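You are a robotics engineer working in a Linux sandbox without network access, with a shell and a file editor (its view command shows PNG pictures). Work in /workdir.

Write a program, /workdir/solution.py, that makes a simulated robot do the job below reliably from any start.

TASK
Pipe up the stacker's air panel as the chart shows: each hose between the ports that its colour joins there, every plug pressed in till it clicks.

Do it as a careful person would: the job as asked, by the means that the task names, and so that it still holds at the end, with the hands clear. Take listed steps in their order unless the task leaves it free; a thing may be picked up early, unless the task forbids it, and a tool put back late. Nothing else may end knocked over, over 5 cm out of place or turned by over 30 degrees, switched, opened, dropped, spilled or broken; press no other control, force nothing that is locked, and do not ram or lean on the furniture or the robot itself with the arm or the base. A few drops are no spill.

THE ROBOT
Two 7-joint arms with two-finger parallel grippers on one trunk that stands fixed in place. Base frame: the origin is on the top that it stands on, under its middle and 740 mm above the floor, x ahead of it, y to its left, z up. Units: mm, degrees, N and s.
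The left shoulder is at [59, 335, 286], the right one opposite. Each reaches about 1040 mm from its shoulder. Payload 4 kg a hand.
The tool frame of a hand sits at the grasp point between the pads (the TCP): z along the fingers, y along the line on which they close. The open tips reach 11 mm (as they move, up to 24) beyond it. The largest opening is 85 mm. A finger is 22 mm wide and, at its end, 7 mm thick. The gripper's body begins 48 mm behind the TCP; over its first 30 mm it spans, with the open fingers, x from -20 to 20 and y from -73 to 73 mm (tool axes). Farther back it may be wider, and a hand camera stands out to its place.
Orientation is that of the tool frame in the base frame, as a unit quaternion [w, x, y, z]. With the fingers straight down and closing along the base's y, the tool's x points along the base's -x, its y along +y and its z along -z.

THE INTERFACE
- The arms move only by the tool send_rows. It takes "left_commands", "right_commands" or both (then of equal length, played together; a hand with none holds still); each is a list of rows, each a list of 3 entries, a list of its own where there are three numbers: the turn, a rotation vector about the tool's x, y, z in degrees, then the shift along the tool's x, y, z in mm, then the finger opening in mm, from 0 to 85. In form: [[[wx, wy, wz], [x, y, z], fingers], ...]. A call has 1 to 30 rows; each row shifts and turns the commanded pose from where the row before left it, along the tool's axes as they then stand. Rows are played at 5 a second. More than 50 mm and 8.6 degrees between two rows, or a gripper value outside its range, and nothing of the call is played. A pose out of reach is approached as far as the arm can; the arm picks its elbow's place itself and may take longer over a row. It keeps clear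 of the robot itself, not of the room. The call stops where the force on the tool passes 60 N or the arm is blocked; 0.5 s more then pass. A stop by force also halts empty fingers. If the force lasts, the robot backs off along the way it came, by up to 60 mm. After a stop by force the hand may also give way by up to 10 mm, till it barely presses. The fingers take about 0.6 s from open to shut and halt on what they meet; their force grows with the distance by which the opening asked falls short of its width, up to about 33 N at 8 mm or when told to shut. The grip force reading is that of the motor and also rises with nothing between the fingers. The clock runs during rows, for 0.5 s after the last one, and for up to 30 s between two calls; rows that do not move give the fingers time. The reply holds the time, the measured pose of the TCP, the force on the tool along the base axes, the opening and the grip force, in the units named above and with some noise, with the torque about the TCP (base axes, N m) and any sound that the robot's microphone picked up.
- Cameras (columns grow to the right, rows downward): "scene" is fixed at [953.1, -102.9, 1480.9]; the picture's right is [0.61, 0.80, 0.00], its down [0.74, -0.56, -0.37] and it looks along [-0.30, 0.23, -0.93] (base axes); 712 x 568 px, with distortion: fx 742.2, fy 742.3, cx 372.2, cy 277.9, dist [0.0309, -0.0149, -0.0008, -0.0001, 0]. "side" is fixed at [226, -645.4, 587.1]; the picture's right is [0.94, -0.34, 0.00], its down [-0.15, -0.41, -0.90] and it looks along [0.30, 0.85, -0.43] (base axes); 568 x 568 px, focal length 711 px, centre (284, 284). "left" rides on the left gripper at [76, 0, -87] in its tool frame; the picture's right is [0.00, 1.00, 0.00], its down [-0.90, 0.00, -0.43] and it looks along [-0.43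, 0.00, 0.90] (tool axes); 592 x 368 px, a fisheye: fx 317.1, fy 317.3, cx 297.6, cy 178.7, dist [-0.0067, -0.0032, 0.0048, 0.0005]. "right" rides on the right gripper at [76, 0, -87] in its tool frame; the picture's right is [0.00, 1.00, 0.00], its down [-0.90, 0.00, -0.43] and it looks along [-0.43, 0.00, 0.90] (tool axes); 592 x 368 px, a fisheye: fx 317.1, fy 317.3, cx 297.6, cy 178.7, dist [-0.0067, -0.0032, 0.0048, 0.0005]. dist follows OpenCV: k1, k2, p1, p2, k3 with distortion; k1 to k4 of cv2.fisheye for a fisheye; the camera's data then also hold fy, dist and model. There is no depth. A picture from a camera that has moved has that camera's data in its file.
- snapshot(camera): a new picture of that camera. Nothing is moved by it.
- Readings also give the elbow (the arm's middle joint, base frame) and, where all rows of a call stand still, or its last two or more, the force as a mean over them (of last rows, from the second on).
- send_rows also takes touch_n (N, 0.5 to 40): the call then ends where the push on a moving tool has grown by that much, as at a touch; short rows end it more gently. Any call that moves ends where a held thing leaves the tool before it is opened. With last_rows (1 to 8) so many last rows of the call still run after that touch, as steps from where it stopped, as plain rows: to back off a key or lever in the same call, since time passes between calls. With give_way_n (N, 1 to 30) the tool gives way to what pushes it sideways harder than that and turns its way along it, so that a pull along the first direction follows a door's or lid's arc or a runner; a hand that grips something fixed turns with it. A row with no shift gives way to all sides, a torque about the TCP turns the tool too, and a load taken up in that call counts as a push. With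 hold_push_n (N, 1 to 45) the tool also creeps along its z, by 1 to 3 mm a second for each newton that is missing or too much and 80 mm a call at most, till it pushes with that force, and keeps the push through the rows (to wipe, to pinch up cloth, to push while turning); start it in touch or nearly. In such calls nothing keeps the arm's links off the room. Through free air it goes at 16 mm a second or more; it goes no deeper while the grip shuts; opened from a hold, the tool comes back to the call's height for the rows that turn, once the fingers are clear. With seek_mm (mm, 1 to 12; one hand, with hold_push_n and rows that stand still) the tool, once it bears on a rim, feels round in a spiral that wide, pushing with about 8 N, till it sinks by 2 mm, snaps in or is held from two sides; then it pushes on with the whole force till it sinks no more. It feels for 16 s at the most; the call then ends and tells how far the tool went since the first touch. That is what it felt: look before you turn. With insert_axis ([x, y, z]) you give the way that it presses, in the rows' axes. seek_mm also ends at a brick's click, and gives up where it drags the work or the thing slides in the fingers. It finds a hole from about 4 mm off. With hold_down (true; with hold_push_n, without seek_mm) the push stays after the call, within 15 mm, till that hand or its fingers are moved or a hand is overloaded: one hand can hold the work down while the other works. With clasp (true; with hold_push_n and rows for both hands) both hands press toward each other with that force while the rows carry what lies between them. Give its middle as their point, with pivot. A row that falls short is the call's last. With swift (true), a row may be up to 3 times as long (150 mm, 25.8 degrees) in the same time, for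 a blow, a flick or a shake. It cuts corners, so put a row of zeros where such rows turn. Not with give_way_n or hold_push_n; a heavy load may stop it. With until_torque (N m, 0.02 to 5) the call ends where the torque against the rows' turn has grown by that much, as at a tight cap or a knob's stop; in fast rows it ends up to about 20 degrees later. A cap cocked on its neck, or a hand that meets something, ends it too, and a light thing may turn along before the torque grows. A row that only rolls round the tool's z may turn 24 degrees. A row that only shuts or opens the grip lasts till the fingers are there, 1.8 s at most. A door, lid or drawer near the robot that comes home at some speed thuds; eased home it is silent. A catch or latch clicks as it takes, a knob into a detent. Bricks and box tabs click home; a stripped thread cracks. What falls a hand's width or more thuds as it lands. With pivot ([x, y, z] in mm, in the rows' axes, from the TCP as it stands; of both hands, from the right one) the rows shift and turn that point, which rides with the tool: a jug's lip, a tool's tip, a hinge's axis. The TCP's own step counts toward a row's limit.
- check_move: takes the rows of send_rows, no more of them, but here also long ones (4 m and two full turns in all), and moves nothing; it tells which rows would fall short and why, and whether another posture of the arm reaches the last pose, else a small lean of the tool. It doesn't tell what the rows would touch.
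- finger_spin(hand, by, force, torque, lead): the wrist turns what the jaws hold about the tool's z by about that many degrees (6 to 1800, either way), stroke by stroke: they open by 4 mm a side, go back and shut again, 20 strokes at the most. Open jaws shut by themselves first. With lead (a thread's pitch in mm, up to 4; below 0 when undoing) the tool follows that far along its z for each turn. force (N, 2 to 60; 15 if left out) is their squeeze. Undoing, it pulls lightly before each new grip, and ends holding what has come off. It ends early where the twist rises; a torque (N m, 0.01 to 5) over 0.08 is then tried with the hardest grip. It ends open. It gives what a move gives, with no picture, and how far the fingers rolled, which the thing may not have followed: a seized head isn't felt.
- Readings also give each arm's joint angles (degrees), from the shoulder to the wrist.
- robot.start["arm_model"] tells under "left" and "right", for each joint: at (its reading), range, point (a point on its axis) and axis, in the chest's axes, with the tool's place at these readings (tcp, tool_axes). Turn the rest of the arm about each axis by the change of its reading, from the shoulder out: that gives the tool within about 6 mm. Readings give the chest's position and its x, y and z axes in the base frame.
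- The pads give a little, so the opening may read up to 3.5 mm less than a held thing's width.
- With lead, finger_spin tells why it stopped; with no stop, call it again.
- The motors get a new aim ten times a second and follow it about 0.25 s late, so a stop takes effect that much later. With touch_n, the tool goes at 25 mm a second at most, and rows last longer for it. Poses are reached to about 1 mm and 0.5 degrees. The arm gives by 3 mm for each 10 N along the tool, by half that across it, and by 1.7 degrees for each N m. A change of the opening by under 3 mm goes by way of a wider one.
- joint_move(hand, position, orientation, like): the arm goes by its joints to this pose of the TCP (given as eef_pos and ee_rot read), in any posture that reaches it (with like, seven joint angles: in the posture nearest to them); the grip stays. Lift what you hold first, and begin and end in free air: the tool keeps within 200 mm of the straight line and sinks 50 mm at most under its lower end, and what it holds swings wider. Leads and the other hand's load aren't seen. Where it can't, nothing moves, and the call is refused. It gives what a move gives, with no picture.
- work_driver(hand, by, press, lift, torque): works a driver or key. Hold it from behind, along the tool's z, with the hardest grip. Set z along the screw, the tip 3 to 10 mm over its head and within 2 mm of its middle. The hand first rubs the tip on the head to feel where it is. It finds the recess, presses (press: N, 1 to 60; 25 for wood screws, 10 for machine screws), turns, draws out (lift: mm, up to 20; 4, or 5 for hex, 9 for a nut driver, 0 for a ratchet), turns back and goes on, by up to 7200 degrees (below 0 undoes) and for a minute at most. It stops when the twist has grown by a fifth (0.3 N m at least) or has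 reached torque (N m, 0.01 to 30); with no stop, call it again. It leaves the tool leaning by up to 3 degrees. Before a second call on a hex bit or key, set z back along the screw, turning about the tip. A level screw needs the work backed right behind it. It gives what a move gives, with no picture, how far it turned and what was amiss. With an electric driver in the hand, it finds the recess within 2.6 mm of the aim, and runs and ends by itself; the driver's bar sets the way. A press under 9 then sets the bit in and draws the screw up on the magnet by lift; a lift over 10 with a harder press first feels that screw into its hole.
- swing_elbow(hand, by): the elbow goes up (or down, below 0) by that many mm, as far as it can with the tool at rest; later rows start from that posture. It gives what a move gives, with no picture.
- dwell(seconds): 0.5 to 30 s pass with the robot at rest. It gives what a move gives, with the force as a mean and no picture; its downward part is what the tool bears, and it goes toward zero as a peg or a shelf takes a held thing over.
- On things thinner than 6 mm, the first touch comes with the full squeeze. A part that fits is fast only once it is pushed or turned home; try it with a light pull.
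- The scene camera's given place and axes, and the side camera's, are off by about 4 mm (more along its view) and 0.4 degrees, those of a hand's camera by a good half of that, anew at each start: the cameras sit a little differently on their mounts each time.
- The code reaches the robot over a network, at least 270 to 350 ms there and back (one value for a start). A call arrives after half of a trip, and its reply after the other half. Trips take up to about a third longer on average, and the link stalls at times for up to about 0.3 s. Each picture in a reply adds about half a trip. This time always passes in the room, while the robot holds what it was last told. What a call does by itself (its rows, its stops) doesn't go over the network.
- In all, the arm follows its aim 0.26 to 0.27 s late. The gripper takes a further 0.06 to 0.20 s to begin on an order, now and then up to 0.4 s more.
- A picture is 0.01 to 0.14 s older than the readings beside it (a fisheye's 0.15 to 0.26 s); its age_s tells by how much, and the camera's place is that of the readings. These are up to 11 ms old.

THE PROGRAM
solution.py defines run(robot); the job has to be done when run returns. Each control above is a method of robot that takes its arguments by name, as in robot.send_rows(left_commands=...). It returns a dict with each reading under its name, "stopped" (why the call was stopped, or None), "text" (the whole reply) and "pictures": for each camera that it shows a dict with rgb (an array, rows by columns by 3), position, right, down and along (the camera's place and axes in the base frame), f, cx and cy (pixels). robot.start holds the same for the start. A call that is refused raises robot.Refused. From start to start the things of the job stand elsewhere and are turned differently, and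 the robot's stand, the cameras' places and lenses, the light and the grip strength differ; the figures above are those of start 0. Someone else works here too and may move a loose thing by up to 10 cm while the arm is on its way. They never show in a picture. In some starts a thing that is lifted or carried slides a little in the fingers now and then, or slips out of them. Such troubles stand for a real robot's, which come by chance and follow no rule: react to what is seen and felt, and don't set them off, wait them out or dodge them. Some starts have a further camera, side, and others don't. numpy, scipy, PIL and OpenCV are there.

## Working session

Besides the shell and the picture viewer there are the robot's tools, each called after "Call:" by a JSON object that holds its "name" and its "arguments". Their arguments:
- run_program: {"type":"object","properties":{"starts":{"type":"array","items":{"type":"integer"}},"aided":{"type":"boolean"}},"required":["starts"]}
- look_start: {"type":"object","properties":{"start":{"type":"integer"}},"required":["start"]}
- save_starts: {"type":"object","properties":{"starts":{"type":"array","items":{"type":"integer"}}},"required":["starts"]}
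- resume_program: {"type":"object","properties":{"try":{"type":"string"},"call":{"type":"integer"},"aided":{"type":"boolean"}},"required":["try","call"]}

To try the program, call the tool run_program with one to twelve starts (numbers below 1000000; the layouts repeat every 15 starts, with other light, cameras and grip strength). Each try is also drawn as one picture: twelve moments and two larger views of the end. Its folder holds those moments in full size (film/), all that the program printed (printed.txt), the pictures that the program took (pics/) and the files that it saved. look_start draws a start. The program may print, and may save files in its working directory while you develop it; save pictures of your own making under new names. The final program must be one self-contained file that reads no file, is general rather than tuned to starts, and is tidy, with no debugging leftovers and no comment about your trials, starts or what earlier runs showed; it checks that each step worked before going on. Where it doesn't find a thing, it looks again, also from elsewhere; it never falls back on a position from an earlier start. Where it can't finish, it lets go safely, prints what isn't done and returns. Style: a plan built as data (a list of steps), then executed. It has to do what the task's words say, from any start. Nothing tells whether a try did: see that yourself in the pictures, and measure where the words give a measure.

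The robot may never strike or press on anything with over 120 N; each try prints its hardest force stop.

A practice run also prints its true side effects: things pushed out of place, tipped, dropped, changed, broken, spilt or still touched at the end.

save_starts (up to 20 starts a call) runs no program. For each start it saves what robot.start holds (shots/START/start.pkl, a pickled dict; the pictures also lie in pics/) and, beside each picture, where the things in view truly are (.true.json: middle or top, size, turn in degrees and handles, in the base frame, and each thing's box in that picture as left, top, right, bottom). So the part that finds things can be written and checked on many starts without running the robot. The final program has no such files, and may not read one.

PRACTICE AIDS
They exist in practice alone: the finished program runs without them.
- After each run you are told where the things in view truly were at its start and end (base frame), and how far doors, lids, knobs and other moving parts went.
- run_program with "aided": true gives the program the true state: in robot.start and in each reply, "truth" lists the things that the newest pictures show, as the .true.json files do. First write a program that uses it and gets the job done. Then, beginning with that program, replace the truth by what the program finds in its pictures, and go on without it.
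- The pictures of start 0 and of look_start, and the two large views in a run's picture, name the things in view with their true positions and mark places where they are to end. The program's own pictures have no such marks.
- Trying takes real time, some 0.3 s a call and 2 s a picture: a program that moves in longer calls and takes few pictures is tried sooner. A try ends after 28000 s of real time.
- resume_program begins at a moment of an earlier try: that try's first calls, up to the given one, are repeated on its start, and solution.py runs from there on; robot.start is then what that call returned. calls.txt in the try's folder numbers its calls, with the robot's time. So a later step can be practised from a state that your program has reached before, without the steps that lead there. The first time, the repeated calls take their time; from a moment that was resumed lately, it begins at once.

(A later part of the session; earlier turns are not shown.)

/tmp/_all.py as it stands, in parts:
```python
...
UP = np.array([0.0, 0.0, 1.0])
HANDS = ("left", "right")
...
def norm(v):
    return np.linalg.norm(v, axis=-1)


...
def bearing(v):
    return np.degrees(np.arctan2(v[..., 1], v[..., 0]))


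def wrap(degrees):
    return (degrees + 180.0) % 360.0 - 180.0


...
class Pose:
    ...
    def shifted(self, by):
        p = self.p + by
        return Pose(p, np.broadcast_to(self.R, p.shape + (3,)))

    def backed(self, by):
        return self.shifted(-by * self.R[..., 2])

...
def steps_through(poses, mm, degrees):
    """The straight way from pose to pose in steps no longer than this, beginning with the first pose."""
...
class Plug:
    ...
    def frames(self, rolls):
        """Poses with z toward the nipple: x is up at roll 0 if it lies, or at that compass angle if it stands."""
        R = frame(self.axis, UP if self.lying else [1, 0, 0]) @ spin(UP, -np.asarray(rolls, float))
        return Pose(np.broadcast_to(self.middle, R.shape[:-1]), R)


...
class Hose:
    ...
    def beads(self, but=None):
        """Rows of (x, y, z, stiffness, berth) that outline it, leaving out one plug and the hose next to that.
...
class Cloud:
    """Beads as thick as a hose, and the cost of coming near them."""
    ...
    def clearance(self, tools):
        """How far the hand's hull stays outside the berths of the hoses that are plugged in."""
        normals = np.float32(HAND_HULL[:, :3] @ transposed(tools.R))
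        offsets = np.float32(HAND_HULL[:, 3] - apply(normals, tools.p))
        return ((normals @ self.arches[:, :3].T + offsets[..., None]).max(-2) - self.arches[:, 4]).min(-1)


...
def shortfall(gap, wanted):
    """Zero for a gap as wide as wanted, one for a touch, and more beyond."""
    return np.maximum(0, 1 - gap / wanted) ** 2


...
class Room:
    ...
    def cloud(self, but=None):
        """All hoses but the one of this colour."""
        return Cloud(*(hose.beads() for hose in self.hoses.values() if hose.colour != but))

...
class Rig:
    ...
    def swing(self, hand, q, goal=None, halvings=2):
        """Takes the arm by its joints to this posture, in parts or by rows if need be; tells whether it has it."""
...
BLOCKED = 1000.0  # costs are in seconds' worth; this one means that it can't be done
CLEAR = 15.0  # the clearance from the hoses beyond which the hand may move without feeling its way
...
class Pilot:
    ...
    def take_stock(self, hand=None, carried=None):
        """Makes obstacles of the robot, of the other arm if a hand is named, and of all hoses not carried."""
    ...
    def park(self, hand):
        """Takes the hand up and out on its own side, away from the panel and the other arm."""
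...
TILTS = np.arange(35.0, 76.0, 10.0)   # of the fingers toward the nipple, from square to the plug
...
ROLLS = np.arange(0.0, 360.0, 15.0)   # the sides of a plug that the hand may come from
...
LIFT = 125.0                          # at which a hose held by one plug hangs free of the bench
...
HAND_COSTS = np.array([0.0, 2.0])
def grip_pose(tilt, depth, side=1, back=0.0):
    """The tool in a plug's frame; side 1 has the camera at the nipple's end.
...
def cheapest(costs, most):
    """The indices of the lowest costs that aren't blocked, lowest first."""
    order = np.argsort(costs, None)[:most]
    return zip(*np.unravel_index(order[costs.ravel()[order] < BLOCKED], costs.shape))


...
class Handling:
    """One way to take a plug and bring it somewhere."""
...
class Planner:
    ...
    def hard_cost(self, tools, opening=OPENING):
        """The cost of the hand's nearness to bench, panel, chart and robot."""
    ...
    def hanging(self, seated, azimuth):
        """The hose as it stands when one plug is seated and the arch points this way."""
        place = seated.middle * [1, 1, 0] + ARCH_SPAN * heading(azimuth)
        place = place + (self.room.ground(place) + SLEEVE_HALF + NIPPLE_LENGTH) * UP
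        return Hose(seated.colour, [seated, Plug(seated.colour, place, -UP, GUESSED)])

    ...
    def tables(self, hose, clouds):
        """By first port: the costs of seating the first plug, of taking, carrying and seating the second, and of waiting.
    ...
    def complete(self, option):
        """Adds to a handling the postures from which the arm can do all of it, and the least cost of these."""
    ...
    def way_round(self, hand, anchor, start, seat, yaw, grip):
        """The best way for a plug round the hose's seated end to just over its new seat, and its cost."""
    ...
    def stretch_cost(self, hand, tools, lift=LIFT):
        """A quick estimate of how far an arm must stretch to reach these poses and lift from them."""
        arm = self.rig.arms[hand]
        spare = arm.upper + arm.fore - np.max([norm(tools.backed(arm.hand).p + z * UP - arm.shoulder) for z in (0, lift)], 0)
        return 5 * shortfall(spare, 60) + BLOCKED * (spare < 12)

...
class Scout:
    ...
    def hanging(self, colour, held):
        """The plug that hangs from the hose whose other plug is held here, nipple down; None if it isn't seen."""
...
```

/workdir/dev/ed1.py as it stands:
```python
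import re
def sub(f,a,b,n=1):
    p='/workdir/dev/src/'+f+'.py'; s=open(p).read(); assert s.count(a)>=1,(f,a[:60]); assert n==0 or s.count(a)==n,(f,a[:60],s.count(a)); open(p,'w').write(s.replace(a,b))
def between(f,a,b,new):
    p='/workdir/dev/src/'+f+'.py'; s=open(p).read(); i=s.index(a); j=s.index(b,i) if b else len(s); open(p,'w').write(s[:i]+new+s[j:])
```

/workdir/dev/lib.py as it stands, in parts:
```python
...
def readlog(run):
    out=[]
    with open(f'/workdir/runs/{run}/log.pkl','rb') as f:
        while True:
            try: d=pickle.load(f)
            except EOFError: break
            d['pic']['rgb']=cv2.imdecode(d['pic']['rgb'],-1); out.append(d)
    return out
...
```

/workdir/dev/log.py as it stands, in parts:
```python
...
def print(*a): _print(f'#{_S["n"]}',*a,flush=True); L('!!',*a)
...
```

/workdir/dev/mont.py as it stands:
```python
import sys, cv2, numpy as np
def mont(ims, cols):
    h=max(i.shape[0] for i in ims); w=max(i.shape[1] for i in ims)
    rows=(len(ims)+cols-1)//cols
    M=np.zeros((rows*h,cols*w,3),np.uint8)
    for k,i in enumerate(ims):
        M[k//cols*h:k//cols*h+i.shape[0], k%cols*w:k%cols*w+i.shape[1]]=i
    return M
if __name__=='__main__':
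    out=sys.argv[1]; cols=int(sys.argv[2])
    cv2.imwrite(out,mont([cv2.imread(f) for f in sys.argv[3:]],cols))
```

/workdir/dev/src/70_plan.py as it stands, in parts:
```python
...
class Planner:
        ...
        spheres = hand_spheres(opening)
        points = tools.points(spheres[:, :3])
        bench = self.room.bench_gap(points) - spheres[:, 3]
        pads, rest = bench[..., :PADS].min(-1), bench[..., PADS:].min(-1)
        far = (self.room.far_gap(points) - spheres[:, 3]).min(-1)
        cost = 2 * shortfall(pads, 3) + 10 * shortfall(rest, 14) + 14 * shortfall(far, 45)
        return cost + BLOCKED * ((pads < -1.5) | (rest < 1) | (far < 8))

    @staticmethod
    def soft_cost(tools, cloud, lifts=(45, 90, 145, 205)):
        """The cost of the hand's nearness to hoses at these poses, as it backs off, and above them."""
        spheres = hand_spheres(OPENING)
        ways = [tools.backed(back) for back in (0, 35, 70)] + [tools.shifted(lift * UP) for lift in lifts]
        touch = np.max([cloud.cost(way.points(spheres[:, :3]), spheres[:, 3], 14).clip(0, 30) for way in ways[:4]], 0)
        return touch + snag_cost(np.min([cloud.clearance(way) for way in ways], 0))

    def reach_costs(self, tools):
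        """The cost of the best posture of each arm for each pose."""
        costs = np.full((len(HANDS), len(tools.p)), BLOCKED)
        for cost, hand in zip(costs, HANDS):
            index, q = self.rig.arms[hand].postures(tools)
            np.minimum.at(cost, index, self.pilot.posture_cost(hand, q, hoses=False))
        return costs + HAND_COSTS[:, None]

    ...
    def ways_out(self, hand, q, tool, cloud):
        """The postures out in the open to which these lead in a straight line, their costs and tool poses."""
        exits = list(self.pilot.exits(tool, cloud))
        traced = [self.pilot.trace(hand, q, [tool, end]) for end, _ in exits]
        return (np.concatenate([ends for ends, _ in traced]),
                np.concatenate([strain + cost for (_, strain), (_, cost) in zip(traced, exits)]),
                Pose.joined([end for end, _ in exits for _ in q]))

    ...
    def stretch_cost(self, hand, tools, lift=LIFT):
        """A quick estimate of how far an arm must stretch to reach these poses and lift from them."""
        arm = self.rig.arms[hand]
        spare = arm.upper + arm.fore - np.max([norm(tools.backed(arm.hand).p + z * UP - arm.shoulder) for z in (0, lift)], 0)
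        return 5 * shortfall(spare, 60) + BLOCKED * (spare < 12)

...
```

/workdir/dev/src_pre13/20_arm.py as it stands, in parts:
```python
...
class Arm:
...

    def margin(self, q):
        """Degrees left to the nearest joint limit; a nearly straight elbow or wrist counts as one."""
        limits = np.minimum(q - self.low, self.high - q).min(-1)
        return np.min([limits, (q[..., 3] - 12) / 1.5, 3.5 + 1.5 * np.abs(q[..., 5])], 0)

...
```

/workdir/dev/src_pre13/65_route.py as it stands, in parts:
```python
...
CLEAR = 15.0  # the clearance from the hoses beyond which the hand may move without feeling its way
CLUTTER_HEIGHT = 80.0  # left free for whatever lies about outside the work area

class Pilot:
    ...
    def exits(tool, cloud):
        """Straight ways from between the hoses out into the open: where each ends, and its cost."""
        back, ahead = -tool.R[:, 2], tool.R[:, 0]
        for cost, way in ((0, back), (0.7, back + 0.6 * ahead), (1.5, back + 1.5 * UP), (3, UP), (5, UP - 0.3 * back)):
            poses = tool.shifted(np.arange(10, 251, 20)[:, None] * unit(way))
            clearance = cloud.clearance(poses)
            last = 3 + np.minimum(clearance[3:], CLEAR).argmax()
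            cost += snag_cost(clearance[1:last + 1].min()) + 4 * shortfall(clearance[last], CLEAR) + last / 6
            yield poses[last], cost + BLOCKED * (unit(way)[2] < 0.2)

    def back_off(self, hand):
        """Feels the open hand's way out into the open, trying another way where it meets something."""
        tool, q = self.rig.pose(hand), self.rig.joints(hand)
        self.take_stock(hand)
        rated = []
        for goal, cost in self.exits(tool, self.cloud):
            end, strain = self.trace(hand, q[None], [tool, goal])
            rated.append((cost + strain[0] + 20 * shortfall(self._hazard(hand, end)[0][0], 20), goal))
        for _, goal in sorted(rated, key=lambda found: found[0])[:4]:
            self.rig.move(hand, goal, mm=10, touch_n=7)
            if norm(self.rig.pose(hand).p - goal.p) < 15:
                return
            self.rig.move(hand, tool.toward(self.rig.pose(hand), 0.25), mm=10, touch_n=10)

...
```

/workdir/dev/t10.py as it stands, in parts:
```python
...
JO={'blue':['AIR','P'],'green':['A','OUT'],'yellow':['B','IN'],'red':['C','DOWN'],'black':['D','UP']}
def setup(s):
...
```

```bash
cd /workdir/dev; cat > t38.py <<'EOF'
from t10 import *
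s=int(sys.argv[1]); f,rig,room,pilot,pl,ch=setup(s); yaw=bearing(room.panel.R[:,0]); pilot.park('right'); pilot.park('left')
for spec in sys.argv[2:]:
    col,oth,port,l=spec.split(':'); oth=[c for c in JO if c[:3] in oth.split(',')]
    for c in JO: room.hoses[c]=Hose(c,[room.seated(c,p) for p in JO[c]] if c in oth else [],JO[c])
    hose=room.hoses[col]; k=int(round((yaw+int(l))/30))%12; az=ROLLS[::2][k]
    pilot.take_stock(carried=col); T=pl.tables(hose,[pilot.cloud])[port]
    take,carry,second=(t.sum(0) for t in T[1:4]); tot=(take[...,None]+carry+second[:,:,None])[k]
    hose.plugs=pl.hanging(room.seated(col,port),az).plugs; anchor,plug=hose.plugs; plug.match=1
    seated=room.seated(col,[p for p in JO[col] if p!=port][0]); swing=wrap(bearing(seated.middle-anchor.middle)-az)
    print(spec,'land',wrap(az-yaw).round(),'swing',swing.round())
    for h,t,i,j in cheapest(tot,10):
        grip=grip_pose(TILTS[t],9.5); y=swing+wrap(ROLLS[j]-ROLLS[i]-swing); st,en=plug.frames(ROLLS[i]),seated.frames(ROLLS[j])
        way,c=pl.way_round(HANDS[h],anchor,st,en,y,grip)
        o=pl.complete(Handling(HANDS[h],plug,st,grip,way,0,en,seated.port))
        tools=steps_through([st,*way],22,15)*grip
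        own=Cloud(Hose(anchor.colour, [anchor]).beads(anchor), Hose(anchor.colour, [anchor]).beads()[:30])
        print(f"  {HANDS[h]} t{TILTS[t]:.0f} {wrap(ROLLS[i]-yaw):.0f}>{wrap(ROLLS[j]-yaw):.0f} yaw{y:.0f} take {take[k,h,t,i]:.1f} carry {carry[k,h,t,i,j]:.1f} seat {second[h,t,j]:.1f} | way {c:.1f} complete {o.cost:.1f} oth {pilot.cloud.clearance(tools).min():.0f} own {own.clearance(tools).min():.0f} stretch {pl.stretch_cost(HANDS[h],tools,0).max():.1f} hard {pl.hard_cost(tools[3:],16).max():.1f}", [int(w.p[2]) for w in way])
EOF
export OMP_NUM_THREADS=1 OPENBLAS_NUM_THREADS=1; (timeout 560 python3 t38.py 0 red:bla:DOWN:-27 black:red:D:18 > o1.txt 2>&1 &); timeout 560 python3 t38.py 0 yellow:gre,red,bla:IN:-48 green:yel,red,bla:A:138 > o2.txt 2>&1; sleep 5; cat o1.txt o2.txt
```

```text
red:bla:DOWN:-27 land -15.0 swing -94.0
  left t65 -90>-180 yaw-90 take 3.3 carry 2.3 seat 2.0 | way 10.2 complete 1526.8 oth -17 own 25 stretch 2.6 hard 0.0 [133, 206, 243, 243, 243, 206, 133, 85]
  left t65 -90>-165 yaw-75 take 3.3 carry 3.7 seat 1.7 | way 9.3 complete 1527.4 oth -12 own 28 stretch 2.6 hard 0.0 [133, 206, 243, 243, 243, 206, 133, 85]
  left t65 -90>-150 yaw-60 take 3.3 carry 3.9 seat 1.4 | way 10.6 complete 1527.7 oth -18 own 26 stretch 2.6 hard 0.0 [133, 206, 243, 243, 243, 206, 133, 85]
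  left t65 -90>165 yaw-105 take 3.3 carry 2.4 seat 3.0 | way 14.9 complete 1526.8 oth -28 own 24 stretch 2.6 hard 0.0 [133, 206, 243, 243, 243, 206, 133, 85]
  left t65 -105>-165 yaw-60 take 5.8 carry 2.7 seat 1.7 | way 4.6 complete 24.8 oth -17 own 13 stretch 1.3 hard 0.0 [206, 243, 243, 243, 243, 243, 206, 85]
  left t65 -105>-180 yaw-75 take 5.8 carry 2.4 seat 2.0 | way 4.6 complete 24.8 oth -17 own 13 stretch 1.3 hard 0.0 [206, 243, 243, 243, 243, 243, 206, 85]
  left t65 -105>165 yaw-90 take 5.8 carry 2.3 seat 3.0 | way 4.9 complete 25.0 oth -18 own 13 stretch 1.3 hard 0.0 [206, 243, 243, 243, 243, 243, 206, 85]
  left t65 -105>-150 yaw-45 take 5.8 carry 4.4 seat 1.4 | way 4.8 complete 24.7 oth -17 own 13 stretch 1.4 hard 0.0 [206, 243, 243, 243, 243, 243, 206, 85]
  left t65 -105>-135 yaw-30 take 5.8 carry 7.0 seat 1.3 | way 5.1 complete 24.7 oth -17 own 13 stretch 1.3 hard 0.0 [206, 243, 243, 243, 243, 243, 206, 85]
  left t65 -90>150 yaw-120 take 3.3 carry 2.6 seat 8.4 | way 25.9 complete 1527.6 oth -39 own 28 stretch 2.8 hard 0.0 [143, 221, 261, 261, 261, 221, 143, 85]
black:red:D:18 land 15.0 swing 104.0
  left t55 60>-165 yaw135 take 1.3 carry 3.9 seat 0.3 | way 7.8 complete 1570.2 oth -8 own 47 stretch 1.7 hard 0.0 [136, 211, 248, 248, 248, 211, 136, 95]
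  left t55 75>-165 yaw120 take 1.8 carry 3.6 seat 0.3 | way 5.5 complete 9.5 oth -5 own 41 stretch 0.0 hard 0.0 [211, 248, 248, 248, 248, 248, 211, 95]
  left t55 60>-180 yaw120 take 1.3 carry 3.6 seat 0.9 | way 7.8 complete 1558.9 oth -7 own 47 stretch 1.7 hard 0.0 [136, 211, 248, 248, 248, 211, 136, 95]
  left t55 60>-150 yaw150 take 1.3 carry 4.3 seat 0.2 | way 7.9 complete 1569.9 oth -11 own 47 stretch 1.7 hard 0.0 [136, 211, 248, 248, 248, 211, 136, 95]
  left t55 75>-150 yaw135 take 1.8 carry 3.9 seat 0.2 | way 5.5 complete 9.0 oth -5 own 41 stretch 0.0 hard 0.0 [211, 248, 248, 248, 248, 248, 211, 95]
  left t45 75>-165 yaw120 take 1.6 carry 3.6 seat 0.8 | way 5.5 complete 1584.6 oth -5 own 41 stretch 0.0 hard 0.0 [211, 248, 248, 248, 248, 248, 211, 95]
  left t45 75>-150 yaw135 take 1.6 carry 3.9 seat 0.6 | way 5.5 complete 1580.2 oth -5 own 41 stretch 0.0 hard 0.0 [211, 248, 248, 248, 248, 248, 211, 95]
  left t55 75>-180 yaw105 take 1.8 carry 3.6 seat 0.9 | way 5.5 complete 11.0 oth -2 own 41 stretch 0.0 hard 0.0 [211, 248, 248, 248, 248, 248, 211, 95]
  left t55 90>-165 yaw105 take 2.5 carry 3.6 seat 0.3 | way 5.5 complete 7.1 oth -11 own 31 stretch 0.0 hard 0.0 [211, 248, 248, 248, 248, 248, 211, 95]
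  left t55 75>-135 yaw150 take 1.8 carry 4.3 seat 0.3 | way 5.6 complete 8.7 oth -7 own 41 stretch 0.0 hard 0.0 [211, 248, 248, 248, 248, 248, 211, 95]
yellow:gre,red,bla:IN:-48 land -45.0 swing 1.0
  left t45 -150>-105 yaw45 take 0.6 carry 0.8 seat 2.8 | way 11.5 complete 10.7 oth -22 own 9 stretch 2.0 hard 0.0 [140, 216, 255, 255, 255, 216, 140, 85]
  left t55 -150>-90 yaw60 take 1.4 carry 1.4 seat 1.9 | way 11.9 complete 510.4 oth -20 own 3 stretch 3.0 hard 0.0 [140, 216, 255, 255, 255, 216, 140, 85]
  left t55 -135>-90 yaw45 take 1.9 carry 1.2 seat 1.9 | way 11.9 complete 510.3 oth -20 own 19 stretch 3.0 hard 0.0 [140, 216, 255, 255, 255, 216, 140, 85]
  left t65 -135>-90 yaw45 take 2.6 carry 0.8 seat 1.8 | way 9.7 complete 4.0 oth -20 own 13 stretch 0.2 hard 0.0 [140, 216, 255, 255, 255, 216, 140, 85]
  left t55 -150>-105 yaw45 take 1.4 carry 0.8 seat 3.8 | way 10.0 complete 4.1 oth -23 own 3 stretch 0.3 hard 0.0 [140, 216, 255, 255, 255, 216, 140, 85]
  left t55 -135>-105 yaw30 take 1.9 carry 0.4 seat 3.8 | way 9.7 complete 4.1 oth -22 own 19 stretch 0.3 hard 0.0 [140, 216, 255, 255, 255, 216, 140, 85]
  left t65 -120>-90 yaw30 take 4.7 carry 0.5 seat 1.8 | way 9.8 complete 4.3 oth -25 own 28 stretch 0.2 hard 0.0 [140, 216, 255, 255, 255, 216, 140, 85]
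  left t65 -150>-90 yaw60 take 4.9 carry 1.5 seat 1.8 | way 9.9 complete 4.3 oth -19 own -2 stretch 0.2 hard 0.0 [140, 216, 255, 255, 255, 216, 140, 85]
  left t65 -135>-105 yaw30 take 2.6 carry 0.4 seat 7.4 | way 10.0 complete 2.9 oth -24 own 13 stretch 0.0 hard 0.0 [140, 216, 255, 255, 255, 216, 140, 85]
  left t55 -120>-90 yaw30 take 8.7 carry 0.8 seat 1.9 | way 11.9 complete 510.4 oth -22 own 31 stretch 3.0 hard 0.0 [140, 216, 255, 255, 255, 216, 140, 85]
green:yel,red,bla:A:138 land 135.0 swing -38.0
  left t65 -165>105 yaw-90 take 3.0 carry 2.0 seat 1.9 | way 4.9 complete 3.2 oth -13 own 40 stretch 0.0 hard 0.0 [206, 243, 243, 243, 243, 243, 206, 95]
  left t55 -165>120 yaw-75 take 0.8 carry 1.5 seat 4.6 | way 4.9 complete 518.3 oth -11 own 40 stretch 0.0 hard 0.0 [206, 243, 243, 243, 243, 243, 206, 95]
  left t65 -165>90 yaw-105 take 3.0 carry 2.7 seat 1.5 | way 5.1 complete 2.3 oth -13 own 40 stretch 0.0 hard 0.0 [206, 243, 243, 243, 243, 243, 206, 95]
  left t55 -165>75 yaw-120 take 0.8 carry 4.1 seat 3.0 | way 5.5 complete 1521.5 oth -10 own 40 stretch 0.0 hard 0.4 [206, 243, 243, 243, 243, 243, 206, 95]
  left t65 -150>105 yaw-105 take 3.2 carry 2.9 seat 1.9 | way 5.1 complete 3.8 oth -9 own 28 stretch 0.0 hard 0.0 [206, 243, 243, 243, 243, 243, 206, 95]
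  left t55 -180>75 yaw-105 take 2.2 carry 2.9 seat 3.0 | way 5.6 complete 5.0 oth -21 own 45 stretch 0.0 hard 0.4 [206, 243, 243, 243, 243, 243, 206, 95]
  left t55 -180>120 yaw-60 take 2.2 carry 1.4 seat 4.6 | way 5.1 complete 1509.7 oth -21 own 45 stretch 0.0 hard 0.0 [206, 243, 243, 243, 243, 243, 206, 95]
  left t55 -165>105 yaw-90 take 0.8 carry 2.2 seat 5.2 | way 5.6 complete 1523.4 oth -10 own 40 stretch 0.0 hard 0.7 [206, 243, 243, 243, 243, 243, 206, 95]
  left t55 -150>120 yaw-90 take 1.6 carry 2.2 seat 4.6 | way 4.9 complete 1011.0 oth -11 own 31 stretch 0.0 hard 0.0 [206, 243, 243, 243, 243, 243, 206, 95]
  left t65 -150>90 yaw-120 take 3.2 carry 4.0 seat 1.5 | way 5.1 complete 3.3 oth -10 own 28 stretch 0.0 hard 0.0 [206, 243, 243, 243, 243, 243, 206, 95]
```

```bash
cd /workdir/dev; cat > e3.py <<'EOF'
from ed1 import *
sub('20_arm','''    def margin(self, q):''','''    def spare(self, tools):
        """How much farther than to these poses the arm would reach if it were quite straight."""
        return self.upper + self.fore - norm(tools.backed(self.hand).p - self.shoulder)

    def margin(self, q):''')
sub('70_plan','''        arm = self.rig.arms[hand]
        spare = arm.upper + arm.fore - np.max([norm(tools.backed(arm.hand).p + z * UP - arm.shoulder) for z in (0, lift)], 0)
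        return 5 * shortfall(spare, 60) + BLOCKED * (spare < 12)''','''        spare = np.minimum(self.rig.arms[hand].spare(tools), self.rig.arms[hand].spare(tools.shifted(lift * UP)))
        return 7 * shortfall(spare, 60) + BLOCKED * (spare < LEAST_SPARE)''')
sub('65_route','CLUTTER_HEIGHT = 80','LEAST_SPARE = 14.0  # of an arm\'s reach\nCLUTTER_HEIGHT = 80')
sub('65_route','''    @staticmethod
    def exits(tool, cloud):''','''    def exits(self, hand, tool, cloud):''')
sub('65_route','''            last = 3 + np.minimum(clearance[3:], CLEAR).argmax()
''','''            in_reach = self.rig.arms[hand].spare(poses) > LEAST_SPARE + 3
            last = 3 + np.where(in_reach, np.minimum(clearance, CLEAR), -np.inf)[3:].argmax()
''')
sub('65_route','self.exits(tool, self.cloud)','self.exits(hand, tool, self.cloud)')
sub('70_plan','self.pilot.exits(tool, cloud)','self.pilot.exits(hand, tool, cloud)')
sub('70_plan','''        return costs + HAND_COSTS[:, None]''','''            cost += self.stretch_cost(hand, tools, LIFT + 40).clip(0, 15)
        return costs + HAND_COSTS[:, None]''')
EOF
python3 e3.py; export OMP_NUM_THREADS=1 OPENBLAS_NUM_THREADS=1; (timeout 560 python3 t11.py 0 1 3 5 > o1.txt 2>&1 &); timeout 560 python3 t11.py 2 4 6 7 > o2.txt 2>&1; sleep 15; cat o1.txt o2.txt
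```

```text
start 0 39s {'black': ('D', 'red')}
   black l 22 t-30 stage[178. 241.] | l 12 t45 D@120 land 18 (99,99,99) 17s
   red l 36 t-45 stage[-247. -110.] | l 16 t35 DOWN@-165 land -63 (89,89,50) | l 14 t55 -165>C@165 top 115 (-22,-18,22) 42s
   black l 19 t55 90>UP@-165 top 248 (-17,-14,39) 21s
   yellow l 8 t55 IN@-150 land -48 (99,99,99) | l 3 t55 -150>B@-150 top 115 (84,21,19) 20s
   green l 16 t55 A@-120 land 138 (99,99,5) | l 13 t65 -165>OUT@90 top 244 (-8,-11,6) 22s
   blue l 7 t55 AIR@-150 land -48 (99,99,80) | l 4 t55 -135>P@-105 top 115 (68,6,4) 19s
   181s
start 1 37s {'black': ('D', 'red')}
   black l 20 t-15 stage[218. 181.] | l 9 t45 D@120 land 18 (99,99,99) 18s
   red l 20 t-45 stage[-248. -113.] | l 14 t35 DOWN@-165 land -63 (90,90,50) | l 14 t55 -165>C@165 top 115 (-22,-18,22) 42s
   black l 13 t55 75>UP@-165 top 248 (4,-5,39) 21s
   green l 15 t55 A@-135 land 123 (99,99,53) | l 4 t55 -165>OUT@-150 top 115 (79,42,39) 17s
   yellow r 16 t55 IN@-150 land -48 (99,99,50) | l 21 t55 -135>B@-105 top 255 (1,-22,-10) 15s
   blue l 7 t55 AIR@-150 land -48 (99,99,80) | l 4 t55 -135>P@-105 top 115 (68,6,4) 20s
   171s
start 3 32s {}
   green l 9 t55 OUT@-15 land -117 (99,99,99) | l 3 t55 -60>A@-30 top 115 (99,99,99) 17s
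   yellow r 17 t15 stage[-304.   65.] | l 15 t55 B@-15 land -117 (99,99,23) | l 19 t45 -15>IN@-90 top 255 (30,4,1) 32s
   blue l 9 t55 AIR@-150 land -48 (99,99,80) | l 3 t55 -135>P@-90 top 115 (69,-2,-2) 12s
   black l 4 t-15 stage[236. 161.] | l 10 t55 D@-45 land 57 (99,99,57) | l 3 t55 -15>UP@30 top 115 (99,43,36) 24s
   red l 5 t-30 stage[153. -99.] | l 11 t45 DOWN@45 land -57 (70,69,39) | l 6 t55 -45>C@-90 top 243 (3,-5,-3) 27s
   145s
start 5 31s {'black': ('D', 'red')}
start 2 32s {}
   green l 9 t55 OUT@-15 land -117 (99,99,99) | l 3 t55 -45>A@-15 top 115 (99,99,99) 15s
   yellow l 14 t55 stage[-284.  102.] | l 15 t55 B@-15 land -117 (99,99,23) | l 18 t45 -15>IN@-90 top 255 (30,4,2) 42s
   blue l 7 t55 AIR@-150 land -48 (99,99,80) | l 3 t55 -135>P@-90 top 115 (69,-2,-2) 20s
   black l 21 t35 D@-90 land 12 (99,99,35) | l 8 t55 -90>UP@15 top 115 (83,47,37) 20s
   red l 19 t35 DOWN@30 land -72 (85,85,40) | l 7 t55 -30>C@-90 top 243 (3,-5,-2) 21s
   150s
start 4 38s {'black': ('D', 'red')}
   black l 34 t-15 stage[ -95. -107.] | l 13 t45 D@120 land 18 (99,99,99) 20s
   red l 33 t-45 stage[-159. -115.] | l 16 t35 DOWN@-165 land -63 (28,28,50) | l 14 t55 -165>C@165 top 115 (-22,-18,22) 40s
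   black l 13 t55 75>UP@180 top 248 (5,-3,49) 21s
   yellow r 10 t55 IN@-150 land -48 (99,99,99) | l 3 t55 -150>B@-150 top 115 (85,21,20) 17s
   green l 20 t55 A@-120 land 138 (87,88,5) | l 13 t65 -165>OUT@105 top 244 (-9,-11,-2) 27s
   blue l 8 t55 P@165 land -93 (99,99,-6) | l 6 t55 -150>AIR@165 top 116 (55,48,44) 20s
   184s
start 6 41s {'black': ('D', 'red')}
   black l 28 t-15 stage[-258.   37.] | l 11 t45 D@120 land 18 (99,99,99) 24s
   red l 36 t-15 stage[-189. -104.] | l 9 t55 DOWN@120 land -138 (99,99,95) | l 6 t55 120>C@150 top 115 (75,24,16) 31s
   black l 13 t55 75>UP@-180 top 248 (4,-3,48) 16s
   yellow l 8 t55 IN@-150 land -48 (99,99,99) | l 3 t55 -150>B@-150 top 115 (84,21,19) 12s
   green l 17 t55 A@-120 land 138 (99,99,5) | l 13 t65 -165>OUT@105 top 244 (-8,-11,-3) 17s
   blue l 8 t55 P@165 land -93 (99,99,-6) | l 6 t55 -150>AIR@165 top 116 (55,48,44) 16s
   158s
start 7 35s {'black': ('D', 'red')}
```

```bash
cd /workdir/dev; cat > pu.py <<'EOF'
import sys,re,glob
for r in sorted(sum([glob.glob('/workdir/runs/'+a+'*') for a in sys.argv[1:]],[])):
    L=open(r+'/log.txt').read().split('\n'); i=0
    for i,l in enumerate(L):
        if 'seat tool z' in l:
            p=[float(x) for x in re.search(r'\[(.*)\]',l).group(1).split()]; out=[]
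            for m in L[i+1:i+22]:
                g=re.match(r'\s+#(\d+) t=\S+ cpu \S+ real \S+ \w rows (\d+) (.*?)p\[(.*?)\] q\[.*?\] F\[(.*?)\] w(\S+) (.*)',m)
                if 'look' in m: break
                if not g: continue
                q=[float(x) for x in g.group(4).split()]; F=[float(x) for x in g.group(5).split()]
                if float(g.group(6))>20: break
                if not out: out.append('#'+g.group(1))
                tag=g.group(3).replace('touch=','t').replace('hold_=','h').replace(' seek_=','s').strip()
                if tag=='t8' and q[2]-p[2]>14: continue
                out.append(f"{tag}:{q[2]-p[2]:.1f}/{F[2]:.0f},{(F[0]**2+F[1]**2)**.5:.0f}"+('*' if 'snap' in g.group(7) else '')+('POP' if 'pop' in g.group(7) else ''))
            print(r[-2:],' '.join(out))
EOF
python3 pu.py 012 > o1.txt; wc -l o1.txt; grep -c '\*' o1.txt; awk 'NF>5' o1.txt | cut -c1-200 | head -70; awk 'NF<=5' o1.txt | head -12
```

```text
134 o1.txt
104
16 #64 t5:7.6/-2,0 h16:3.5/11,4 h22:-0.3/17,6* h2:-0.2/5,1
16 #134 t5:6.6/1,1 h16:1.9/9,1 h22:-1.0/17,5* h2:-0.8/6,1
16 #229 t5:7.7/-0,2 h16:1.2/8,4 h22:-3.0/16,2* h2:-2.9/5,3
16 #254 t5:6.4/-2,3 h16:0.1/9,4 h22:-2.3/17,4* h2:-2.2/5,5
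16 #275 t5:11.2/4,2 h16s5:3.4/9,2 h22:2.0/15,4 h30:0.4/26,8 h38:0.2/36,11 h2:0.7/10,3 t11:11.8/1,2 :24.4/-0,0
16 #285 t5:11.2/5,1 h16s9:3.6/10,1 h22:0.2/15,4 h30:0.0/27,9 h38:-0.2/36,10 h2:0.3/10,3 t11:12.3/-0,0 :23.8/0,0 :6.3/0,1 :-4.2/-0,1 t5:-29.1/-0,0
16 #312 t5:5.3/-3,3 h16:1.4/9,5 h22:-2.2/17,8* h2:-2.1/5,5
16 #365 t5:6.0/-2,2 h16:1.4/10,2 h22:-2.3/18,3* h2:-2.1/4,4
16 #383 t5:6.1/-4,0 h16:3.0/9,3 h22:-1.2/17,5* h2:-1.1/6,2
17 #31 t5:9.7/-1,2 h16s5:0.9/7,1 h22:-1.3/16,5* h2:-1.2/4,3
17 #50 t5:7.5/-4,1 h16:2.3/9,3 h22:-0.3/18,3* h2:-0.3/5,3
17 #83 t5:7.9/-1,1 h16:3.7/10,3 h22:2.0/20,4 h30:1.8/28,5 h38:1.7/36,5 h2:2.1/8,2 t11:2.7/-1,2
17 #127 t5:8.4/-4,3 h16:4.0/10,2 h22:-0.1/18,2* h2:0.2/4,5
17 #190 t5:6.6/-3,1 h16:4.0/8,6 h22:1.4/19,12 h30:1.1/27,17 h38:0.6/35,21* h2:1.1/12,8
17 #224 t5:7.6/-1,1 h16:3.3/9,3 h22:-1.0/15,3* h2:-0.8/4,4
18 #30 t5:8.1/-2,3 h16:4.9/9,4 h22:0.4/14,4* h2:0.6/4,4
18 #48 t5:7.5/-3,1 h16:1.8/8,1 h22:-0.1/18,2* h2:0.0/5,1
18 #78 t5:5.5/-4,1 h16:2.2/10,2 h22:2.0/20,2 h30:0.9/26,1 h38:-0.6/34,0 h2:-0.2/8,3 t11:0.0/-2,3
18 #102 t5:7.5/-4,1 h16:1.8/9,2 h22:-0.5/16,2* h2:-0.3/5,2
18 #149 t5:5.3/-4,0 h16:2.9/11,1 h22:2.8/20,1 h30:2.6/28,2 h38:2.4/36,3 h2:3.0/9,1 t11:14.0/-0,1 :24.1/-1,1
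18 #159 t5:5.4/-3,0 h16:2.7/12,1 h22:2.6/21,1 h30:2.4/28,1 h38:2.3/36,1 h2:2.8/8,0 t11:13.0/-1,1 :24.6/-1,1 :98.6/-1,1 :-36.7/0,1 t5:-50.2/1,1
18 #191 t5:5.3/-3,1 h16:-0.3/9,2 h22:-2.1/17,2* h2:-2.0/6,1
18 #290 t5:6.2/-3,2 h16:3.2/8,6 h22:1.0/18,11 h30:0.6/27,16 h38:0.4/35,21 h2:0.9/12,7 t11:1.0/-2,1
18 #332 t5:7.5/-5,0 h16:2.3/9,1 h22:-0.4/17,1* h2:-0.2/5,2
18 #350 t5:8.6/-4,3 h16s5:4.3/7,1 h22:0.8/15,1* h2:1.0/5,1
19 #30 t5:5.4/-2,2 h16:2.0/9,5 h22:-0.3/18,9 h30:-0.5/28,15 h38:-0.8/36,19 h2:-0.3/10,6 t11:0.6/-1,3
19 #71 t5:11.0/0,0 h16s5:1.2/7,1 h22:0.7/17,5 h30:0.7/28,6 h38:0.6/36,7 h2:0.9/8,0 t11:3.8/2,3
19 #165 t5:7.3/-3,2 h16:3.7/9,4 h22:-0.3/18,7* h2:-0.2/5,3
19 #202 t5:5.3/2,2 h16:2.2/10,3 h22:-1.9/17,6* h2:-1.7/6,1
19 #274 t5:5.7/-4,1 h16:2.4/9,4 h22:-1.8/17,7* h2:-1.5/5,2
19 #339 t5:9.0/0,1 h16s5:1.4/8,1 h22:-0.9/14,5* h2:-0.8/4,2
20 #52 t5:6.1/-3,4 h16:2.1/9,2 h22:-0.5/18,6* h2:-0.2/6,3
20 #119 t5:6.3/-4,2 h16:1.7/8,2 h22:1.3/19,6 h30:1.0/28,10 h38:0.1/35,11* h2:0.5/10,3
20 #144 t5:8.2/-0,2 h16:3.6/9,5 h22:-0.7/17,8* h2:-0.5/6,2
20 #175 t5:7.0/-2,2 h16:4.0/8,3 h22:-0.5/16,5* h2:-0.3/6,1
20 #196 t5:7.2/-4,2 h16:4.3/9,5 h22:0.0/18,7* h2:0.2/6,2
20 #276 t5:8.2/-2,1 h16:4.5/10,1 h22:-0.2/16,2* h2:0.0/5,1
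20 #319 t5:12.7/1,1 h16s5:4.3/8,1 h22:2.2/15,7 h30:-0.4/27,12* h2:-0.1/7,2
20 #372 t5:15.6/2,1 h16s5:3.7/7,1 h22:2.6/16,3 h30:-1.9/24,5 h38:-8.5/30,6 h2:-7.5/10,7 t11:1.4/-2,7 :24.6/-1,1
20 #382 t5:5.5/5,1 h16:5.2/13,3 h22:5.4/20,4 h30:-4.4/21,5 h38:-11.1/28,6
20 #446 t5:11.4/2,0 h16s5:1.1/7,1 h22:0.5/16,4 h30:0.0/28,7 h38:-0.4/36,8 h2:0.0/8,2 t11:0.6/-3,2
22 #64 t5:7.2/-3,1 h16:1.4/9,3 h22:-0.8/19,5* h2:-0.7/5,2
22 #105 t5:7.7/-4,3 h16:2.7/9,8 h22:0.1/18,12* h2:0.4/5,7
22 #212 t5:9.2/-1,3 h16s5:3.3/8,2 h22:-0.3/16,5* h2:-0.2/5,7
22 #237 t5:5.8/-2,1 h16:-0.7/9,3 h22:-2.3/19,6* h2:-2.1/5,2
22 #278 t5:5.9/-2,0 h16:2.0/10,4 h22:-1.5/18,7* h2:-1.3/5,1
23 #53 t5:11.0/2,1 h16s5:-1.1/8,1 h22:-1.7/16,9 h30:-2.0/27,15* h2:-1.5/7,3
23 #75 t5:6.4/-2,1 h16:0.7/9,1 h22:-1.0/18,4* h2:-0.9/5,1
23 #196 t5:7.7/-2,1 h16:4.2/9,3 h22:-0.3/17,5* h2:-0.1/5,3
23 #225 t5:7.0/-4,4 h16:1.1/8,2 h22:-0.8/18,1* h2:-0.6/5,2
23 #257 t5:6.3/-3,2 h16:3.5/9,4 h22:-0.4/17,7* h2:-0.4/6,1
23 #301 t5:6.6/-2,4 h16:4.1/8,2 h22:-0.2/16,6* h2:-0.1/7,2
23 #323 t5:8.6/-3,2 h16s5:4.4/7,1 h22:0.0/16,5* h2:0.1/4,8
23 #361 t5:8.8/-2,3 h16s5:3.4/7,1 h22:-1.0/15,5* h2:-0.9/4,8
23 #381 t5:6.8/-2,1 h16:1.4/10,3 h22:0.8/20,7* h2:1.0/5,2
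25 #126 t5:8.7/-0,1 h16s5:3.6/7,1 h22:2.8/18,10 h30:-6.0/22,7* h2:-5.7/6,13
25 #163 t5:13.6/-0,2 h16s5:3.0/7,2 h22:0.1/11,6* h2:0.3/6,3
25 #198 t5:7.8/-2,1 h16:3.6/8,6 h22:2.1/17,9 h30:-2.2/24,12 h38:-2.5/35,19 h2:-2.0/12,5 t11:-1.4/-0,1
25 #301 t5:7.4/-1,1 h16:3.5/10,5 h22:2.4/20,8 h30:2.2/28,11 h38:1.9/36,14 h2:2.6/9,3 t11:11.6/0,0 :24.2/-0,0
25 #311 t5:11.5/-0,1 h16s9:1.9/8,3 h22:1.5/17,7 h30:1.4/28,13 h38:1.5/36,16 h2:2.2/8,3 t11:12.2/0,0 :24.7/0,1
25 #358 t5:7.1/-3,1 h16:1.2/9,4 h22:-0.3/18,7* h2:-0.2/4,4
25 #526 t5:12.1/2,1 h16s5:3.5/7,1 h22:-0.8/14,3* h2:-0.7/3,2
26 #54 t5:6.6/-2,1 h16:2.6/8,4 h22:-1.2/17,8* h2:-0.9/6,2
26 #152 t5:7.8/-2,1 h16:3.6/8,6 h22:2.7/18,10 h30:0.1/25,13 h38:0.0/34,17 h2:0.4/12,3 t11:8.3/0,3 :24.6/-1,1
26 #162 t5:7.1/0,2 h16:1.4/7,3 h22:-2.1/17,8* h2:-2.0/6,1
26 #208 t5:6.8/-3,2 h16:1.4/9,3 h22:0.9/19,7 h30:0.8/28,8 h38:0.4/35,11* h2:0.8/9,4
26 #229 t5:10.2/-2,2 h16s5:6.4/8,1 h22:2.3/16,4* h2:2.5/4,4
27 #105 t5:13.9/1,0 h16s5:3.0/8,1 h22:-1.7/12,5* h2:-1.5/5,2
27 #179 t5:7.1/-4,1 h16:4.2/8,4 h22:0.1/17,7* h2:0.3/6,3
27 #199 t5:6.1/-4,2 h16:3.3/9,5 h22:-1.3/16,7* h2:-1.3/5,1
16 #44 t5:9.0/-0,2 h16s5:-1.8/8,2* h2:-1.8/2,0
16 #211 t5:12.5/1,0 h16s5:-1.0/8,1* h2:-1.0/1,0
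16 #445 t5:11.6/1,0 h16s5:-1.6/7,1* h2:-1.6/2,1
17 #106 t5:11.5/1,2 h16s5:-0.4/8,1* h2:-0.4/2,0
17 #150 t5:8.9/-4,1 h16s5:0.4/8,1* h2:0.4/2,1
17 #242 t5:13.8/-1,1 h16s5:0.7/8,1* h2:0.7/2,0
17 #270 t5:9.0/-4,4 h16s5:0.7/8,2* h2:0.7/2,1
18 #252 t5:11.5/0,2 h16s5:0.2/7,1* h2:0.2/1,1
19 #144 t5:6.6/-4,1 h16:0.3/8,5* h2:0.3/3,3
19 #235 t5:6.4/-3,1 h16:0.9/8,4* h2:0.9/3,3
19 #252 t5:6.7/-4,0 h16:1.4/9,3* h2:1.3/3,1
19 #298 t5:7.1/-3,0 h16:1.1/8,4* h2:1.1/3,1
```

```bash
cd /workdir/dev; cat > t39.py <<'EOF'
from lib import *
import re
# true height of the plug after each pressing without a snap
for run,n in [('17',83),('18',78),('18',290),('19',30),('19',71),('20',446),('25',198),('17',31),('20',119)]:
    D=readlog('012_start'+run); d0=[d for d in D if d['n']<n][-1]; col=d0['state']['col']; p=np.array(d0['now']['left_eef_pos'] if d0['cam']=='left' else d0['now']['right_eef_pos'])
    out=[]
    for d in D:
        if d['n']>n and d['truth']:
            t=[t for t in d['truth'] if t['name']==col+' hose plug' and norm((t['centre']-p)[:2])<30]
            if t and (not out or out[-1][1]!=t[0]['centre'][2]): out.append((d['n'],t[0]['centre'][2],t[0]['tilt']))
    print(run,n,col,out[:6])
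EOF
python3 t39.py; grep -h "heard\|pop\|thud" /workdir/runs/012_start2[05]/log.txt | cut -c1-60,130-220 | head; python3 - <<'EOF'
import re,glob,collections
c=collections.Counter()
for f in glob.glob('/workdir/runs/012*/log.txt'):
    for l in open(f):
        g=re.search(r'\] w[\d.]+ (a .*?|[a-z].*?)  ',l)
        if g: c[g.group(1)[:60]]+=1
print(c.most_common(20))
EOF
```

```text
17 83 black [(93, 61.0, 3), (157, 62.0, 12), (269, 82.0, 1), (276, 59.0, 2)]
18 78 black [(88, 61.0, 2), (216, 60.0, 6), (222, 59.0, 3)]
18 290 yellow [(300, 70.0, 2)]
19 30 black [(40, 61.0, 1), (175, 62.0, 5)]
19 71 black [(81, 75.0, 3)]
20 446 blue [(456, 76.0, 0)]
25 198 yellow [(208, 71.0, 1)]
17 31 green [(38, 69.0, 1), (302, 70.0, 2), (311, 69.0, 2), (317, 70.0, 2), (327, 69.0, 1), (334, 70.0, 1)]
20 119 red [(128, 70.0, 2)]
   #294 t=892 cpu 0 real 8 l dq 18  p[528.9 230.2  79.3] q[2ol passed its limit at 71 N (the readings are from 
   #296 t=896 cpu 2 real 24 l dq 2  p[521.1 184.  130.3] q[2
   #314 t=953 cpu 0 real 12 l dq 2  p[573.4 107.9 167.1] q[ 
   #347 t=1050 cpu 0 real 16 l dq 0  p[400.9 239.8  94.5] q[
   #137 t=459 cpu 1 real 28 l dq 3  p[571.4 387.9 360. ] q[ 
   #322 t=1023 cpu 0 real 17 l rows 21  p[540.   58.3  42.4]
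   #538 t=1868 cpu 2 real 20 l dq 26  p[508.3 301.9 140.8] qtool passed its limit at 64 N (the readings are from 
   #539 t=1872 cpu 2 real 15 l dq 3  p[447.6 212.8 325.5] q[
   #540 t=1875 cpu 0 real 10 l dq 4  p[388.5 607.2 399.8] q[
[('snap', 81), ('pop', 13), ('thud', 8), ('p[464.9', 2), ('p[513.6', 2), ('p[360.4 225.', 1), ('p[751.9 575.', 1), ('pop, pop', 1), ('p[321.9 292.4 132. ] -> [443.', 1), ('p[ 197.8 -114.4', 1), ('pop, pop, thud', 1), ('p[367.6 711.', 1), ('p[429.5 915.2 463.6] -> [483.', 1), ('p[452.4 939.2 488.4] -> [483.', 1), ('p[490.6', 1), ('p[261.3 841.8 962.8] -> [309.', 1), ('p[289.8 365.6 126.6] -> [405.', 1)]
```

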